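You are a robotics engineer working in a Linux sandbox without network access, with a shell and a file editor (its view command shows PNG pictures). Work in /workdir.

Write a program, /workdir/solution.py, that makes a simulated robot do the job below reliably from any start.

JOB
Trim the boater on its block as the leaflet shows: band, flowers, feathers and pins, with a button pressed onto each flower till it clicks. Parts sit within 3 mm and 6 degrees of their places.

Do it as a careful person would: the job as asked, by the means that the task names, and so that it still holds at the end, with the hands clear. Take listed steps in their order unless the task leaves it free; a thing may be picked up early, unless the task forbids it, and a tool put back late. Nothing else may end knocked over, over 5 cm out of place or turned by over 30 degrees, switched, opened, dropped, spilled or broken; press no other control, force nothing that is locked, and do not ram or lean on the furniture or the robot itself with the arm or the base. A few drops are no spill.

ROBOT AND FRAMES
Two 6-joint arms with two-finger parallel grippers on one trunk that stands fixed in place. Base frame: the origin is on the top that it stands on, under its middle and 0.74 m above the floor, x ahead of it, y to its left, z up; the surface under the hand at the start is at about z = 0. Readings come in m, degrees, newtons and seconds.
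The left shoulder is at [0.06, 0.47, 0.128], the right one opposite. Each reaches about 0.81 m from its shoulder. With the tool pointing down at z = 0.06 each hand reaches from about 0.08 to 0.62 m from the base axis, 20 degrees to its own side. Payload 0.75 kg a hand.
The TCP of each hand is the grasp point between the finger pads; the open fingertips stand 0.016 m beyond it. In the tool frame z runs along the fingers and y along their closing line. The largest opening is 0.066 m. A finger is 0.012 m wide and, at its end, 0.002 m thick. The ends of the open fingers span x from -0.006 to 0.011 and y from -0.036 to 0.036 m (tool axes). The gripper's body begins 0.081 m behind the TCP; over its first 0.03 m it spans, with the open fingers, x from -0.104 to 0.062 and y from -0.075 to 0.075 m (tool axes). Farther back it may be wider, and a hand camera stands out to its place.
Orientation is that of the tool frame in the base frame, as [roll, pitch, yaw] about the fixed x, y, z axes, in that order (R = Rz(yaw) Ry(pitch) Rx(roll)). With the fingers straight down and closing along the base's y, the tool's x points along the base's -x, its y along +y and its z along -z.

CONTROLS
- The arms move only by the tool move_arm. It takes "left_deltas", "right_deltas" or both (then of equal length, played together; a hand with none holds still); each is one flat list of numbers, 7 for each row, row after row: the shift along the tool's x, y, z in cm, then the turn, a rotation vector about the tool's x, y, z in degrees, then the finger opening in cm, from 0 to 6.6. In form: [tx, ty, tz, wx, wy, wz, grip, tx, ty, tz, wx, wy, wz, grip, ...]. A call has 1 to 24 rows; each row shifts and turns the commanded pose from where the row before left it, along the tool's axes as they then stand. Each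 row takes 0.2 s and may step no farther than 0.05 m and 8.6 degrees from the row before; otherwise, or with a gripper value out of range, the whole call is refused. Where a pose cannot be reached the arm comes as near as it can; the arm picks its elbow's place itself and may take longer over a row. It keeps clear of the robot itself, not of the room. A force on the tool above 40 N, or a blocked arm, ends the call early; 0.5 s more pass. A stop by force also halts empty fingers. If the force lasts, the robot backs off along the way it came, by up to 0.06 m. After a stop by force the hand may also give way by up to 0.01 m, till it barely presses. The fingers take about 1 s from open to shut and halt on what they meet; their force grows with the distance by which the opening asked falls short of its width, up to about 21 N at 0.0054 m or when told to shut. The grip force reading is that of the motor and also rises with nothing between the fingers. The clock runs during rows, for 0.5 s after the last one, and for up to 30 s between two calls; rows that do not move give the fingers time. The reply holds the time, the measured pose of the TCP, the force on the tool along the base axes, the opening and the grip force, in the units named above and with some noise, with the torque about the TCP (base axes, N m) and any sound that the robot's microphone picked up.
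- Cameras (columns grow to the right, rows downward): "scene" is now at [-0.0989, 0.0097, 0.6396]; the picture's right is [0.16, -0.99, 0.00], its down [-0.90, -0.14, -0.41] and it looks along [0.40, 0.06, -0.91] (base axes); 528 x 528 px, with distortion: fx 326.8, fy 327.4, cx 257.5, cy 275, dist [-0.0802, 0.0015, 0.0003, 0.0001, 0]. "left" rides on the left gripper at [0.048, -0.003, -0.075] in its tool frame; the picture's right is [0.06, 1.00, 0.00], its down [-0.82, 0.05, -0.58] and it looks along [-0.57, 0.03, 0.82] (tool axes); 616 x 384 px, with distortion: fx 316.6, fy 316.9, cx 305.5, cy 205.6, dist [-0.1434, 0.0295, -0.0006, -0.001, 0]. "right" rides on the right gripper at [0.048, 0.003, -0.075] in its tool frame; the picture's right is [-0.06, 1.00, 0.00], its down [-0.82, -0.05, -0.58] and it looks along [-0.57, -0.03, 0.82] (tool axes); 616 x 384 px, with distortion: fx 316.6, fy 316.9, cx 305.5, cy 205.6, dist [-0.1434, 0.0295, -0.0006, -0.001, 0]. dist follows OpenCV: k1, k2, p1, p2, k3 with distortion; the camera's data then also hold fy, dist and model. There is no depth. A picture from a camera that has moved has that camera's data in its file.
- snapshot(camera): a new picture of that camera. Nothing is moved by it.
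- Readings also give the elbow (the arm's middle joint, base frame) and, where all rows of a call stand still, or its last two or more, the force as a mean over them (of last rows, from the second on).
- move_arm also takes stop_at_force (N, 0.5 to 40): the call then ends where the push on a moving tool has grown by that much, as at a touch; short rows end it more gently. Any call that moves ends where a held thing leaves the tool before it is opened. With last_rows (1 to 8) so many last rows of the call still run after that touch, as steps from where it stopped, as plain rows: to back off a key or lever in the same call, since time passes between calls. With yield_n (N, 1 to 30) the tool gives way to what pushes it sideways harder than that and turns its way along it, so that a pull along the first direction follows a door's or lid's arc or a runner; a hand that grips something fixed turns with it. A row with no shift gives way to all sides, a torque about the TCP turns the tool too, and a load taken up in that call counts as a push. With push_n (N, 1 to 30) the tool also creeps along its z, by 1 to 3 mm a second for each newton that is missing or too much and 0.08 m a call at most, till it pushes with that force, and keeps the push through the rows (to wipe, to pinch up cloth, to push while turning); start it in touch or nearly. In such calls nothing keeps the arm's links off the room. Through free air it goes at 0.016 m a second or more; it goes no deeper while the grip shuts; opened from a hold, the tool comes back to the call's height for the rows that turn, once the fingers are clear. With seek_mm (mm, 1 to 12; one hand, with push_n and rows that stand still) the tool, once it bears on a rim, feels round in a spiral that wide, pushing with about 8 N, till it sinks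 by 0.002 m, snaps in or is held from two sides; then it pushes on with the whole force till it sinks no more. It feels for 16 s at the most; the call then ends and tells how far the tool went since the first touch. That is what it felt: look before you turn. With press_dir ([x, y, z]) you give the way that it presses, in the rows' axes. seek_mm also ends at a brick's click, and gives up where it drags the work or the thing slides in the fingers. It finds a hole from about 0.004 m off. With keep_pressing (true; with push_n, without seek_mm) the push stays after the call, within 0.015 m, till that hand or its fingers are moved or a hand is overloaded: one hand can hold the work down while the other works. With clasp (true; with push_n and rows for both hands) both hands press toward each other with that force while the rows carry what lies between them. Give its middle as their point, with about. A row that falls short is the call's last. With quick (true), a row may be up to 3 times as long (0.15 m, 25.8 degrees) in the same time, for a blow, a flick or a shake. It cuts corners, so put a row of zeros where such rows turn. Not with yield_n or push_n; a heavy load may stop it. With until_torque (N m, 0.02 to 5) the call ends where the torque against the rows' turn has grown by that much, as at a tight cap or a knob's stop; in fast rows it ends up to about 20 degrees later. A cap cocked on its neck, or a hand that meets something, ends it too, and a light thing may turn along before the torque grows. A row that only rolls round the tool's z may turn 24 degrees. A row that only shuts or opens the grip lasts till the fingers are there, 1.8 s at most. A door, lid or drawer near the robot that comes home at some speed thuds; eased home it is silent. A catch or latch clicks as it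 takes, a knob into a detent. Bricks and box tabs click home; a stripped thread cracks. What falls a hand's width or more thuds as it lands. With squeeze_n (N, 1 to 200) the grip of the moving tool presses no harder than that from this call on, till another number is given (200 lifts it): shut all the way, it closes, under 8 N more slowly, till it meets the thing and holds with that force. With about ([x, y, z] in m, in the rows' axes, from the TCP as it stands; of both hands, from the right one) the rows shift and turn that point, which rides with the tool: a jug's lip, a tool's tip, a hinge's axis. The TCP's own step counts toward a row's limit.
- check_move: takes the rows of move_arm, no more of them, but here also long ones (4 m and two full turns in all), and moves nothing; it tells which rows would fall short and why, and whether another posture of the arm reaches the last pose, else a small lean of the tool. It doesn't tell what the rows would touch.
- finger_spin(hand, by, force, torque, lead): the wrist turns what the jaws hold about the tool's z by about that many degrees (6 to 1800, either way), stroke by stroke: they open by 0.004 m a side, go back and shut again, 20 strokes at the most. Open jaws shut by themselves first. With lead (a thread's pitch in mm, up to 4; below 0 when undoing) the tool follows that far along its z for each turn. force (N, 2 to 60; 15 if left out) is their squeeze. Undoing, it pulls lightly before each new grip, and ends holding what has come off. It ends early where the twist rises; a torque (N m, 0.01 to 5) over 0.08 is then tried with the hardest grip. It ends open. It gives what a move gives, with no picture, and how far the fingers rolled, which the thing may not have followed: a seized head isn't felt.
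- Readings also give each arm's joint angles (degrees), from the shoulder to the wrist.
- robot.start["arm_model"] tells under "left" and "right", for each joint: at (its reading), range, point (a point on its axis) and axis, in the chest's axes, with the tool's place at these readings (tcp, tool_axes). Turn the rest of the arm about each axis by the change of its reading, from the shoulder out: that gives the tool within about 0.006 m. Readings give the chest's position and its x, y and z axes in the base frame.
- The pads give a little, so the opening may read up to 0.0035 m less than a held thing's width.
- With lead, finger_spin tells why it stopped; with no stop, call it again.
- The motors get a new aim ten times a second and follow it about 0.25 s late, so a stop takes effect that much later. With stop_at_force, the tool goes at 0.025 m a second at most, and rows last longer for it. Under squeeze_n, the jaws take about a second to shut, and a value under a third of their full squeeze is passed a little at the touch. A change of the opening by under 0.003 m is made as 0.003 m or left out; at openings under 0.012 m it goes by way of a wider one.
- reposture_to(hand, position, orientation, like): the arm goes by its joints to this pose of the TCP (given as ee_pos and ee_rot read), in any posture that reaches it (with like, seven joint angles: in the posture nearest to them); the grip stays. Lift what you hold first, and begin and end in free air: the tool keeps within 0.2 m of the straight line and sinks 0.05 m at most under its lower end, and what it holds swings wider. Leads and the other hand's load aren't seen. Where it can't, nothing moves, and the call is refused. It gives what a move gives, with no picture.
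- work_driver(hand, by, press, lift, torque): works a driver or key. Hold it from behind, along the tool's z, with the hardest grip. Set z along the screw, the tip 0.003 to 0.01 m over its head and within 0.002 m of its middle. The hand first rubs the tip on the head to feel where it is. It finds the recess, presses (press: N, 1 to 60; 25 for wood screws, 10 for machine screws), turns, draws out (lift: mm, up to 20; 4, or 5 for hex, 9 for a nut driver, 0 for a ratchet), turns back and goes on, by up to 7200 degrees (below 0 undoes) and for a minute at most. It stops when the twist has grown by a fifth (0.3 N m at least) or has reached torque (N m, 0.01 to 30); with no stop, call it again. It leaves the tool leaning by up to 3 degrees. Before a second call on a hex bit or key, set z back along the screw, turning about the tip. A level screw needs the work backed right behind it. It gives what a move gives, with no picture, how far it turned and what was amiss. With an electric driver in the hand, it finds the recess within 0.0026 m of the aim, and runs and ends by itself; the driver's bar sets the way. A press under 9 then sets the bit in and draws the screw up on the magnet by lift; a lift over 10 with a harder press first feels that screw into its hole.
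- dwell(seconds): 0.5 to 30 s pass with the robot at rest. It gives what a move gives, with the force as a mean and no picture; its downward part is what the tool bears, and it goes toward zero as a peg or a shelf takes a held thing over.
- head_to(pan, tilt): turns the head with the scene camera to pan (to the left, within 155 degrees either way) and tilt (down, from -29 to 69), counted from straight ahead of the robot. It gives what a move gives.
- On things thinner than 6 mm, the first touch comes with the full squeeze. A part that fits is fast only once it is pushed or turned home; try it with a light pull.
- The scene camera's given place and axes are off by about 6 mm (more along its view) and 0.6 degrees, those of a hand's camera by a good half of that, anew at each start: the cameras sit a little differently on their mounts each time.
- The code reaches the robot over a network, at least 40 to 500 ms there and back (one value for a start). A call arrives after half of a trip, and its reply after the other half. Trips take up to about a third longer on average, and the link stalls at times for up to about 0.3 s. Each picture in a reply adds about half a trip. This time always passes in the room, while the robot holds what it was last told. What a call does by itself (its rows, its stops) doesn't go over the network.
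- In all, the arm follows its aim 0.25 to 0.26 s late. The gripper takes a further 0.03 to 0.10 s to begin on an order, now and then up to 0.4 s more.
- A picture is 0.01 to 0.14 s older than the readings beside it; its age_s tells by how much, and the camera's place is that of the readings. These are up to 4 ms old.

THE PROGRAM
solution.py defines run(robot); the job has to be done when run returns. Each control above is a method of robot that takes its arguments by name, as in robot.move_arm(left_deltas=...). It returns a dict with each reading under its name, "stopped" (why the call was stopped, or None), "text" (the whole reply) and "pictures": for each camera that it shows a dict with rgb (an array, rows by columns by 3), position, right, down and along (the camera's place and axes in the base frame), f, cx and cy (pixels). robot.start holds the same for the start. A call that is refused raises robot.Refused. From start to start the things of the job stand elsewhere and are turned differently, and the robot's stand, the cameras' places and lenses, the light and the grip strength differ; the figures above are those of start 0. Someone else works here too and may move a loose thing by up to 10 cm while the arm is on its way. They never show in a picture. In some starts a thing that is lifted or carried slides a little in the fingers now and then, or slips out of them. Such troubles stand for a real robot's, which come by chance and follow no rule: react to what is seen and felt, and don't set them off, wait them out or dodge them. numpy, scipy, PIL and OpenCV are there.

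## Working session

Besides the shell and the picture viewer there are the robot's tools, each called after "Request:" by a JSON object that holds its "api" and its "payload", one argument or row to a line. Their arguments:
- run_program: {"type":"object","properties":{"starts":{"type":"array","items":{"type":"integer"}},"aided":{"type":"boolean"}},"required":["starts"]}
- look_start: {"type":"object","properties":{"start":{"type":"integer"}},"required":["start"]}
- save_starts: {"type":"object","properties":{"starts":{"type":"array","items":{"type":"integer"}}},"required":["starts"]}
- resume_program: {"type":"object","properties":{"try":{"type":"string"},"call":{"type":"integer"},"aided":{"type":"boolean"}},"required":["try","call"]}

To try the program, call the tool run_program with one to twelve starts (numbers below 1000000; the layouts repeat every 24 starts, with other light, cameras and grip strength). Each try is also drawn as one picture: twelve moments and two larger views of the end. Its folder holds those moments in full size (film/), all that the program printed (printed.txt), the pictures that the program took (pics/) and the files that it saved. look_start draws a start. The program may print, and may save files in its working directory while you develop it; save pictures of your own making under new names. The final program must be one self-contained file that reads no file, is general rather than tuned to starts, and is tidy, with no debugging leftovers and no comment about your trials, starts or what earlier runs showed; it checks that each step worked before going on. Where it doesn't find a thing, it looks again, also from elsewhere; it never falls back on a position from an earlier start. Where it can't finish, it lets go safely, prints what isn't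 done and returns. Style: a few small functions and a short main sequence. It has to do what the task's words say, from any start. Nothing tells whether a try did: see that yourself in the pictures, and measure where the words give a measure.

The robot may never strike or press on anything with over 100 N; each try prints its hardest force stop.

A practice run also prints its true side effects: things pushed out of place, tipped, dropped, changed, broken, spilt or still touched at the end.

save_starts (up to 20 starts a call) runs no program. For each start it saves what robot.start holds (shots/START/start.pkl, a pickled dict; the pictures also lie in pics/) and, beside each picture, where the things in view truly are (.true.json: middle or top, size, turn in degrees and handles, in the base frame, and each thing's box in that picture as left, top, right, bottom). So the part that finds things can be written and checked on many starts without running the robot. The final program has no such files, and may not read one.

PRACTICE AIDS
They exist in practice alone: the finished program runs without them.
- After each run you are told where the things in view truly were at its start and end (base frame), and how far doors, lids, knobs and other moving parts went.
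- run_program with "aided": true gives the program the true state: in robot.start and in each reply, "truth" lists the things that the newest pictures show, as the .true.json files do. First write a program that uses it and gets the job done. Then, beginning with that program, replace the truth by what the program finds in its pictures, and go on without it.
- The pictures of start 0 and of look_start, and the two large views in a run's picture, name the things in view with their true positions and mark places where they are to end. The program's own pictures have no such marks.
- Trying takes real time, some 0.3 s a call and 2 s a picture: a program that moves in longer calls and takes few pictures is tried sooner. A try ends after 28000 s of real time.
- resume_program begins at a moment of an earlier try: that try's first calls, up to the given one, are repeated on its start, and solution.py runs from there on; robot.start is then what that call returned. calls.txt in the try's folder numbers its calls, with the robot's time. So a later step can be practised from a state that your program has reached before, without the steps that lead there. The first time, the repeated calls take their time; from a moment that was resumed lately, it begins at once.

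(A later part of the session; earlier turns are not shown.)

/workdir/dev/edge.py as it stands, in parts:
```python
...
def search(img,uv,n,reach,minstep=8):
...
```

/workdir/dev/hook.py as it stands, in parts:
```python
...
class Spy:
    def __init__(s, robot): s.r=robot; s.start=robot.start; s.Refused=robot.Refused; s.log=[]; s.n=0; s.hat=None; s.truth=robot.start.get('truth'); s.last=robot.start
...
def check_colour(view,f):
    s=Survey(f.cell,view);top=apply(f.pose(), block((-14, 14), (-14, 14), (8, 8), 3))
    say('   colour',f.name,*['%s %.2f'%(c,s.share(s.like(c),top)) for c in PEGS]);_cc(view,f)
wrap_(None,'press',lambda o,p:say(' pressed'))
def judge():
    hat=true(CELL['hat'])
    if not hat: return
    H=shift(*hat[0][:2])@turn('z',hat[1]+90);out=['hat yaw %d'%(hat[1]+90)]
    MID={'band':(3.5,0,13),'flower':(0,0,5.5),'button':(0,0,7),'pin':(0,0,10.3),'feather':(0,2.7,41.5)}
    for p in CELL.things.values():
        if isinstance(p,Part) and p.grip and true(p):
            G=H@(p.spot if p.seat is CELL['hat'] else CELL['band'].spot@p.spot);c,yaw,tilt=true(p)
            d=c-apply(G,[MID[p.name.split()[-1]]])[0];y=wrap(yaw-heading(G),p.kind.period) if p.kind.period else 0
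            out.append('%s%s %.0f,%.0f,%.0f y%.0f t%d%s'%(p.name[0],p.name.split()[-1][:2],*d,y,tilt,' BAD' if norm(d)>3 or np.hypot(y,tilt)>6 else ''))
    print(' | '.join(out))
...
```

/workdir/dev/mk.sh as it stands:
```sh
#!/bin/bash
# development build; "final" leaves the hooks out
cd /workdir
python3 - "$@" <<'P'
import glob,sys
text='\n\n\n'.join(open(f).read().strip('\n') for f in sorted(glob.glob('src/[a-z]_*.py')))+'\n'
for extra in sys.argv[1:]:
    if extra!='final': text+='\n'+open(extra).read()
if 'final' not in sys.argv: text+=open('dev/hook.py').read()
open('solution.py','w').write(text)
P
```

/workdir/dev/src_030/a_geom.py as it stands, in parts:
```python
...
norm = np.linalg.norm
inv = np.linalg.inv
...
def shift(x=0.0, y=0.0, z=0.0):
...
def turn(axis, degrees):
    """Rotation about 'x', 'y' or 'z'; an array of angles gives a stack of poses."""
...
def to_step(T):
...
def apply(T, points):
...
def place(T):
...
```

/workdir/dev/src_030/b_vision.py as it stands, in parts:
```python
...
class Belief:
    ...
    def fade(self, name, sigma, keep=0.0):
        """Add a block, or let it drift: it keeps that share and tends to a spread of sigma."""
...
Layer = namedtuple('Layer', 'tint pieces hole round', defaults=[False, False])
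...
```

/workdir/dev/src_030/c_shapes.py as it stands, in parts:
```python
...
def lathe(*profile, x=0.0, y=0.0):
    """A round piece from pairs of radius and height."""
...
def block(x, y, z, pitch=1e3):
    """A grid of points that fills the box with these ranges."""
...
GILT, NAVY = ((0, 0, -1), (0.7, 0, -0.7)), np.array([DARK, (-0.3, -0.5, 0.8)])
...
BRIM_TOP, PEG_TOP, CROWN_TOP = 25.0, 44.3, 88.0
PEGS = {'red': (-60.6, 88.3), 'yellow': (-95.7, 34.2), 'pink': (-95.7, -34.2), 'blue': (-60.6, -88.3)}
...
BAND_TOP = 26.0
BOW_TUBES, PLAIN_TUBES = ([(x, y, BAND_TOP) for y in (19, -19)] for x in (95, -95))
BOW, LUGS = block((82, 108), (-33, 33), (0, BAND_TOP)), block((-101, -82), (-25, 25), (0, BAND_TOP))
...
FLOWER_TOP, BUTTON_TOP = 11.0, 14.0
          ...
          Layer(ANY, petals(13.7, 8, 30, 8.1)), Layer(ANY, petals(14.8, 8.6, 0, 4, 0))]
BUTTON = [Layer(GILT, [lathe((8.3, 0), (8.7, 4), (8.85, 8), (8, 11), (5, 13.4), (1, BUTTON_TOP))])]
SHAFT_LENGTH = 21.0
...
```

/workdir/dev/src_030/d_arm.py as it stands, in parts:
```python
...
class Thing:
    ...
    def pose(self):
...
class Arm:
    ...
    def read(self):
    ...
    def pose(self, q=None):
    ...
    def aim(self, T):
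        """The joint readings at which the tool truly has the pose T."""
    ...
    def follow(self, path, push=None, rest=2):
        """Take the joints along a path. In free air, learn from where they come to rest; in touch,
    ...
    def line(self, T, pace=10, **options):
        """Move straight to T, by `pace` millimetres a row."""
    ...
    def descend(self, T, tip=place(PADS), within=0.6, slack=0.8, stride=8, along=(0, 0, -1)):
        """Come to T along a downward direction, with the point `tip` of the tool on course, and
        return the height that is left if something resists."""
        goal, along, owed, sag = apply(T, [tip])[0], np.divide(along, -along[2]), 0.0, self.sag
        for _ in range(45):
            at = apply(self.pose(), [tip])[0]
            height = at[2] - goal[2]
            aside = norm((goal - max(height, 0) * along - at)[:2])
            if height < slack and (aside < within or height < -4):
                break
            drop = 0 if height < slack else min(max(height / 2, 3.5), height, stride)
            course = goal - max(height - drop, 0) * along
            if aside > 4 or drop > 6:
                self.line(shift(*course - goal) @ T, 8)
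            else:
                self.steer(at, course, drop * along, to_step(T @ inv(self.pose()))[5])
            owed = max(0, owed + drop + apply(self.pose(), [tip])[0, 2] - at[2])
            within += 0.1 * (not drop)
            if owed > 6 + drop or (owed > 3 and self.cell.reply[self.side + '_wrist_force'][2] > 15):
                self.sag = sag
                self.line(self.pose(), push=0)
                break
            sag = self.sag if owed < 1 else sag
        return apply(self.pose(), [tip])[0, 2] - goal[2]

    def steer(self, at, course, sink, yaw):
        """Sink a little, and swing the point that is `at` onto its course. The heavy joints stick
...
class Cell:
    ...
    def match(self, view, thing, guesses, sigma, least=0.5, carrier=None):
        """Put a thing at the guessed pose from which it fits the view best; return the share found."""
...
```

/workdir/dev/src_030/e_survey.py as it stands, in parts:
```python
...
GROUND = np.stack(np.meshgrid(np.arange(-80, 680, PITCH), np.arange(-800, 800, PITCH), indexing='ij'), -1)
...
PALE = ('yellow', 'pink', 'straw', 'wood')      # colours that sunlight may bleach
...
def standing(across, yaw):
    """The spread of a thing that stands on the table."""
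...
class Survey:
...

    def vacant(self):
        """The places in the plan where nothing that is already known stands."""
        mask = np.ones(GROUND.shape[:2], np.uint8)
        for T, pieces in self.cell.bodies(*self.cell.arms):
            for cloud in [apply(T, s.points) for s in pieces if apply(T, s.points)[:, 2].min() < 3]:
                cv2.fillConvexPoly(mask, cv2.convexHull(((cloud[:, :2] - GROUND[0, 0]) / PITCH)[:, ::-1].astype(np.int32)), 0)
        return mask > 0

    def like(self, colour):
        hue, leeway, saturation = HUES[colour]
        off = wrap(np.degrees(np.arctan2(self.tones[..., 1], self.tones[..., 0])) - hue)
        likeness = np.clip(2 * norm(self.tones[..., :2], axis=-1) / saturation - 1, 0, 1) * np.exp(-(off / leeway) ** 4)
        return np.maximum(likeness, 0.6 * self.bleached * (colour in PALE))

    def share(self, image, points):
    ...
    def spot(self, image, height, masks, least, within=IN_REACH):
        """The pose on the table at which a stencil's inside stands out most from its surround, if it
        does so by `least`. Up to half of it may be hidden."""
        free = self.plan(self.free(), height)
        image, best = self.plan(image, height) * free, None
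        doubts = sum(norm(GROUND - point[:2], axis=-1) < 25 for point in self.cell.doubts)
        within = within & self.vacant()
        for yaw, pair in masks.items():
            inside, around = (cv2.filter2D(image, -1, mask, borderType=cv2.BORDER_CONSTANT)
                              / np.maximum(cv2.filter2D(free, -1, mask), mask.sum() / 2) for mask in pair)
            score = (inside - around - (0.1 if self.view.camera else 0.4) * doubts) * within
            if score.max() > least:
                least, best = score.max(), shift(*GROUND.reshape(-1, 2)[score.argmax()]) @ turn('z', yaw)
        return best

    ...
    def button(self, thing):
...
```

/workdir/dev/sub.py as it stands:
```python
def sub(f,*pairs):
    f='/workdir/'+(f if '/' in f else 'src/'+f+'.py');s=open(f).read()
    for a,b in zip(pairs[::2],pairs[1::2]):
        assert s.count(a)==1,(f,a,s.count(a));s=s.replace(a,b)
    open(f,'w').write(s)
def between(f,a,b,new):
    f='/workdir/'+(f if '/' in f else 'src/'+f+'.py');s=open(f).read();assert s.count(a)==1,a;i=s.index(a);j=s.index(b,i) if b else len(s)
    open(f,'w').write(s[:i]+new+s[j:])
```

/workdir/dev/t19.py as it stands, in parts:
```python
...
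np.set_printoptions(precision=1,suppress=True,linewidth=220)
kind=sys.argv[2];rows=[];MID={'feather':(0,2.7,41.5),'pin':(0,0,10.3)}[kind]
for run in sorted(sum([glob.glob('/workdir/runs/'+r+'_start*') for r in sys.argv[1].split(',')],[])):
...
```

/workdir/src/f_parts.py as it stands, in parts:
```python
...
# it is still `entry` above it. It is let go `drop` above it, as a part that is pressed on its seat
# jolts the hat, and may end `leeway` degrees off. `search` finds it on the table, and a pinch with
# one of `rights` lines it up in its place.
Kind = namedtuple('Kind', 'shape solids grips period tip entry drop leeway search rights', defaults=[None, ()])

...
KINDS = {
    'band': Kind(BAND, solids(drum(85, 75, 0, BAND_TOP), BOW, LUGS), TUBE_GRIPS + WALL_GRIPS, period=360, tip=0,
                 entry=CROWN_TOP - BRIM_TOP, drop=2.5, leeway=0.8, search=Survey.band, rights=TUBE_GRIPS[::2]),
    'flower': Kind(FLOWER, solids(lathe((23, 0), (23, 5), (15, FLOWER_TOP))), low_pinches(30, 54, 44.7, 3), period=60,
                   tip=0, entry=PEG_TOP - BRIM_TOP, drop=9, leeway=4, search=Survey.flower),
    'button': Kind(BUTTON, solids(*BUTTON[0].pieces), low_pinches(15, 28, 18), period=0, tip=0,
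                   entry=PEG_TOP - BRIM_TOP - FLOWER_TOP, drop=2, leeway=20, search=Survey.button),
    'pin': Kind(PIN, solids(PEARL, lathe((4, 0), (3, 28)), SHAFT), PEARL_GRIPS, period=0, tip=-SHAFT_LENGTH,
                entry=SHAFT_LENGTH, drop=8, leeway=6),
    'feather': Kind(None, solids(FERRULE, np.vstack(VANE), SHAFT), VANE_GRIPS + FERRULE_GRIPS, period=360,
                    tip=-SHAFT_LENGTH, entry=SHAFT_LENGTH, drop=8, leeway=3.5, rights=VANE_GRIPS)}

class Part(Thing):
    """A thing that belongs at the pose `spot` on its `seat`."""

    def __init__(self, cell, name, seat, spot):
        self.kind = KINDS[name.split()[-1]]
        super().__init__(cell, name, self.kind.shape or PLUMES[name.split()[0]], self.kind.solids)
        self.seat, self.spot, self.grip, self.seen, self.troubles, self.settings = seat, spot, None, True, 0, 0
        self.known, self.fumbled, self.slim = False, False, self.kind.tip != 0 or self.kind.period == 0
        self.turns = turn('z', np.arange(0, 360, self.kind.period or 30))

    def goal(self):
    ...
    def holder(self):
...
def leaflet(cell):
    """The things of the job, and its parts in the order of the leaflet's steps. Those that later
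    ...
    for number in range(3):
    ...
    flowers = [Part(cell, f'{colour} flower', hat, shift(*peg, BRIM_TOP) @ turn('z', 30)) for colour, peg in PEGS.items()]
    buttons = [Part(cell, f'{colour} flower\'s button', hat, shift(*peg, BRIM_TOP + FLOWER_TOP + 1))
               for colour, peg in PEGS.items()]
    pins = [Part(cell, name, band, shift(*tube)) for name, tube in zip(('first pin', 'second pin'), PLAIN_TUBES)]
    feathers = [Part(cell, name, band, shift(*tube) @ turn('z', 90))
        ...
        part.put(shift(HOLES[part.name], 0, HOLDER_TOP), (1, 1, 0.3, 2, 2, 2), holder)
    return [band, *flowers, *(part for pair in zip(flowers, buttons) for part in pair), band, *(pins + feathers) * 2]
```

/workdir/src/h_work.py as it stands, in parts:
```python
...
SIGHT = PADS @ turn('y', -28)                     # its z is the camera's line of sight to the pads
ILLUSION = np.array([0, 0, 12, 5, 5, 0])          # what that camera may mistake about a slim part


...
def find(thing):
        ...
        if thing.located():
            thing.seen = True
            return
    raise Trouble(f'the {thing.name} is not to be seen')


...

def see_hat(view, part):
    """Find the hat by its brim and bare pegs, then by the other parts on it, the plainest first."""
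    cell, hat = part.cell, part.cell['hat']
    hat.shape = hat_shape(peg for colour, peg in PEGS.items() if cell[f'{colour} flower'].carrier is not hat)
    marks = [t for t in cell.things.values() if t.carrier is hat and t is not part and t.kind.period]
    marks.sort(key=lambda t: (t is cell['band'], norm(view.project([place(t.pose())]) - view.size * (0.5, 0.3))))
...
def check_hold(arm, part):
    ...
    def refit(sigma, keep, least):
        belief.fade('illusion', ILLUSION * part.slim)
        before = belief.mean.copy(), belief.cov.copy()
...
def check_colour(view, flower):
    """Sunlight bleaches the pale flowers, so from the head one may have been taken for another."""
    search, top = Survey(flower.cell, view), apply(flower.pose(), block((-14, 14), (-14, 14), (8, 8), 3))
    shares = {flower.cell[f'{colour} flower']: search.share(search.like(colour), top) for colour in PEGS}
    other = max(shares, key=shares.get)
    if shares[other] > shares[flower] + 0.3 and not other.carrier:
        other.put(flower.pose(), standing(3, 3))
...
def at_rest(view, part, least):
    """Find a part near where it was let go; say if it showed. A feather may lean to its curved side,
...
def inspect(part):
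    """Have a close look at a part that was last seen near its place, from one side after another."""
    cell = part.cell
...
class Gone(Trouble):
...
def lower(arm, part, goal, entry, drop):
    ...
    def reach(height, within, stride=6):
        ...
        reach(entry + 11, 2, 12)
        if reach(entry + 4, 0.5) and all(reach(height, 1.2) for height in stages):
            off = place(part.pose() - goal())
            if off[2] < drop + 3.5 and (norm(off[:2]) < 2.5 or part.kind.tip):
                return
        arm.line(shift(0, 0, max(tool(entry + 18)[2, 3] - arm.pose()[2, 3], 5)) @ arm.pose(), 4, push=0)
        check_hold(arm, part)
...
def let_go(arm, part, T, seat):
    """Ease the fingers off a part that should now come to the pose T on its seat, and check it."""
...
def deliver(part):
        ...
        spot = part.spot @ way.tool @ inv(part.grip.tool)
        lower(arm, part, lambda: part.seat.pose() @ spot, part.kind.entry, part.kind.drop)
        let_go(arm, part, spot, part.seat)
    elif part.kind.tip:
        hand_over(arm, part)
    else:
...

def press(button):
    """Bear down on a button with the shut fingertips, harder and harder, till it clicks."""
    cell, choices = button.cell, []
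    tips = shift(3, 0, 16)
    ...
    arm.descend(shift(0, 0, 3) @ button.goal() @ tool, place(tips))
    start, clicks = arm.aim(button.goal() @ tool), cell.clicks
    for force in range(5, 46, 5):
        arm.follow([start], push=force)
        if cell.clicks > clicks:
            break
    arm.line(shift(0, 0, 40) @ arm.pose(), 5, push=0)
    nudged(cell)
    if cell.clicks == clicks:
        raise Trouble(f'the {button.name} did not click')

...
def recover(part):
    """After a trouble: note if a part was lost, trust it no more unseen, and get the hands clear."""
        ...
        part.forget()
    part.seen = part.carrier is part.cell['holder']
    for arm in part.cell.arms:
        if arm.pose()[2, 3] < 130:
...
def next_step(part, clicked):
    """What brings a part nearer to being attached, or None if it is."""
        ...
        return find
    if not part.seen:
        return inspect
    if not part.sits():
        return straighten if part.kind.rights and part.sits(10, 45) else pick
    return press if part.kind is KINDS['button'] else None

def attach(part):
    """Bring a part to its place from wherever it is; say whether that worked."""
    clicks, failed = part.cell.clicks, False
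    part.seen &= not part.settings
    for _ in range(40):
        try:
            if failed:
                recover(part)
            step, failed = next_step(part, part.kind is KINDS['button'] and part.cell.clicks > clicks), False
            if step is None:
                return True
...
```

```bash
cd /workdir && cp -r src dev/src_031 && python3 - <<'E'
exec(open('dev/sub.py').read())
sub('c_shapes',"for x in (95, -95))","for x in (94.5, -94.5))")
sub('dev/hook.py',"MID={'band':(3.5,0,13),'flower':(0,0,5.5),'button':(0,0,7),'pin':(0,0,10.3),'feather':(0,2.7,41.5)}","MID={'band':(4.4,0,13),'flower':(0,0,5.5),'button':(0,0,7),'pin':(0,0,10.3),'feather':(0,1.4,41.5)}",
"top=apply(f.pose(), block((-14, 14), (-14, 14), (8, 8), 3))","top=apply(f.pose(), FLOWER_FACE)","s.share(s.like(c),top)","s.share(s.like(c,0),top)")
sub('dev/t19.py',"(0,2.7,41.5)","(0,1.4,41.5)")
sub('c_shapes',"BUTTON = [Layer(GILT","FLOWER_FACE = lathe((8, 11), (12, 11), (16, 8), (20, 4))\nBUTTON = [Layer(GILT")
sub('e_survey',"def like(self, colour):","def like(self, colour, if_bleached=0.6):","0.6 * self.bleached * (colour in PALE)","if_bleached * self.bleached * (colour in PALE)",
'''    def vacant(self):
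        """The places in the plan where nothing that is already known stands."""
        mask = np.ones(GROUND.shape[:2], np.uint8)''','''    def occupied(self):
        """The places in the plan where something that is already known stands."""
        mask = np.zeros(GROUND.shape[:2], np.float32)''',
'''[:, ::-1].astype(np.int32)), 0)
        return mask > 0''','''[:, ::-1].astype(np.int32)), 1)
        return mask''',
"        within = within & self.vacant()\n","        occupied = self.occupied()\n",
"            score = (inside - around - (0.1 if self.view.camera else 0.4) * doubts) * within\n",
"""            vacant = cv2.filter2D(occupied, -1, pair[0]) < 0.2 * pair[0].sum()
            score = (inside - around - (0.1 if self.view.camera else 0.4) * doubts) * within * vacant
""")
sub('d_arm','''            if aside > 4 or drop > 6:
                self.line(shift(*course - goal) @ T, 8)
            else:
                self.steer(at, course, drop * along, to_step(T @ inv(self.pose()))[5])
''','''            askew, slanted = to_step(T @ inv(self.pose()))[3:], T[2, 2] > -0.7
            if aside > 4 or drop > 6 or slanted and norm(askew) > 2.5:
                self.line(shift(*course - goal) @ T, 8)
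            else:
                self.steer(at, course, drop * along, 0 if slanted else askew[2])
''')
sub('f_parts','''may end `leeway` degrees off. `search` finds it on the table, and a pinch with
# one of `rights` lines it up in its place.
Kind = namedtuple('Kind', 'shape solids grips period tip entry drop leeway search rights', defaults=[None, ()])''',
'''may end `leeway` degrees off. In the hand, its distance from the camera may be
# mistaken by `illusion`. `search` finds it on the table, and a pinch with one of `rights` lines it up.
Kind = namedtuple('Kind', 'shape solids grips period tip entry drop leeway illusion search rights',
                  defaults=[0, None, ()])''',
"drop=9, leeway=4, search","drop=9, leeway=4, illusion=2, search",
"drop=2, leeway=20, search","drop=2, leeway=20, illusion=12, search",
"drop=8, leeway=6),","drop=8, leeway=6, illusion=12),",
"leeway=3.5, rights","leeway=3.5, illusion=5, rights",
"self.seat, self.spot, self.grip, self.seen, self.troubles, self.settings = seat, spot, None, True, 0, 0",
"self.seat, self.spot, self.grip, self.seen, self.troubles, self.settings = seat, spot, None, False, 0, 0",
"    def __init__(self, cell, name, seat, spot):","    def __init__(self, cell, name, seat, spot, base=None):",
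"        self.known, self.fumbled, self.slim = False, False,","        self.base, self.known, self.fumbled, self.slim = base, False, False,",
'''"""A thing that belongs at the pose `spot` on its `seat`."""''','''"""A thing that belongs at the pose `spot` on its `seat`; a button also has a flower as its `base`."""''',
'''    buttons = [Part(cell, f'{colour} flower\\'s button', hat, shift(*peg, BRIM_TOP + FLOWER_TOP + 1))
               for colour, peg in PEGS.items()]
''','''    buttons = [Part(cell, f'{flower.name}\\'s button', hat, flower.spot @ shift(0, 0, FLOWER_TOP + 1), flower)
               for flower in flowers]
''',
"[band, *flowers, *(part for pair in zip(flowers, buttons) for part in pair), band,","[band, *flowers, *buttons, band,")
sub('h_work',"ILLUSION = np.array([0, 0, 12, 5, 5, 0])          # what that camera may mistake about a slim part\n","",
"belief.fade('illusion', ILLUSION * part.slim)","belief.fade('illusion', (0, 0, part.kind.illusion, 5 * part.slim, 5 * part.slim, 0))",
"""apply(flower.pose(), block((-14, 14), (-14, 14), (8, 8), 3))
    shares = {flower.cell[f'{colour} flower']: search.share(search.like(colour), top) for colour in PEGS}""",
"""apply(flower.pose(), FLOWER_FACE)
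    shares = {flower.cell[f'{colour} flower']: search.share(search.like(colour, 0), top) for colour in PEGS}""",
"shares[other] > shares[flower] + 0.3 and","shares[other] > 2 * shares[flower] + 0.1 and",
"            thing.seen = True\n","",
'''        see_hat(view, part)
        part.seen = at_rest(view, part, 0.6)
''','''        see_hat(view, part)
        if part.carrier is cell['holder']:
            cell.match(view, part.carrier, part.carrier.pose() @ turn('z', (0, -4, 4)), standing(5, 3))
        part.seen = at_rest(view, part, 0.6)
''',
'''    """Have a close look at a part that was last seen near its place, from one side after another."""''','''    """Have a close look at a part on the hat or in the holder, from one side after another."""''',
'''        if reach(entry + 4, 0.5) and all(reach(height, 1.2) for height in stages):
            off = place(part.pose() - goal())
            if off[2] < drop + 3.5 and (norm(off[:2]) < 2.5 or part.kind.tip):
                return
''','''        arrived = reach(entry + 4, 0.5) and all(reach(height, 1.2) for height in stages)
        off = place(part.pose() - goal())
        if not entry or arrived and off[2] < drop + 3.5 and (norm(off[:2]) < 4 or part.kind.tip):
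            return
''',
'''part.kind.entry, part.kind.drop)
        let_go(arm, part, spot, part.seat)''','''part.kind.entry, part.kind.drop)
        if part.base:
            bear_down(arm, arm.q, 30)
        let_go(arm, part, spot, part.seat)''',
'''def press(button):
    """Bear down on a button with the shut fingertips, harder and harder, till it clicks."""
''','''def bear_down(arm, posture, most):
    """Push down, harder and harder, till something clicks; say if it did."""
    clicks = arm.cell.clicks
    for force in range(5, most + 1, 5):
        arm.follow([posture], push=force)
        if arm.cell.clicks > clicks:
            break
    arm.follow([arm.q], push=0)
    return arm.cell.clicks > clicks


def press(button):
    """Press a button home with the shut fingertips."""
''',
'''    start, clicks = arm.aim(button.goal() @ tool), cell.clicks
    for force in range(5, 46, 5):
        arm.follow([start], push=force)
        if cell.clicks > clicks:
            break
''','''    clicked = bear_down(arm, arm.aim(button.goal() @ tool), 45)
''',
"    if cell.clicks == clicks:\n","    if not clicked:\n",
"    part.seen = part.carrier is part.cell['holder']\n","    part.seen = False\n",
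"    if not part.seen:\n","    if part.carrier and not part.seen:\n",
"    return press if part.kind is KINDS['button'] else None","    return press if part.base else None",
'''    clicks, failed = part.cell.clicks, False
    part.seen &= not part.settings
    for _ in range(40):
        try:
            if failed:
                recover(part)
            step, failed = next_step(part, part.kind is KINDS['button'] and part.cell.clicks > clicks), False
''','''    clicks, failed, part.seen = part.cell.clicks, False, False
    for attempt in range(40):
        try:
            if failed:
                recover(part)
            if part.base and (failed or not attempt) and not part.holder() and not attach(part.base):
                break
            step, failed = next_step(part, part.base and part.cell.clicks > clicks), False
''')
E
dev/mk.sh && python3 -c "import solution" && grep -n "seen" src/*.py | grep -v "^src/b_"
```

```text
src/f_parts.py:61:        self.seat, self.spot, self.grip, self.seen, self.troubles, self.settings = seat, spot, None, False, 0, 0
src/h_work.py:49:    raise Trouble(f'the {thing.name} is not to be seen')
src/h_work.py:164:        part.seen = at_rest(view, part, 0.6)
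src/h_work.py:165:        if part.seen:
src/h_work.py:213:    rest, seen = onward(part, ways_to_set(part)), None
src/h_work.py:217:        if arm is seen and norm(to_step(inv(arm.pose()) @ standoff)) < 25:
src/h_work.py:223:        seen = arm
src/h_work.py:283:    part.settings, part.seen = part.settings + (seat is part.seat), False
src/h_work.py:286:    part.seen = at_rest(take_bearings(arm, part)[0], part, 0.5)
src/h_work.py:382:    """After a trouble: note if a part was lost, trust it no more unseen, and get the hands clear."""
src/h_work.py:394:    part.seen = False
src/h_work.py:410:    if part.carrier and not part.seen:
src/h_work.py:419:    clicks, failed, part.seen = part.cell.clicks, False, False
```

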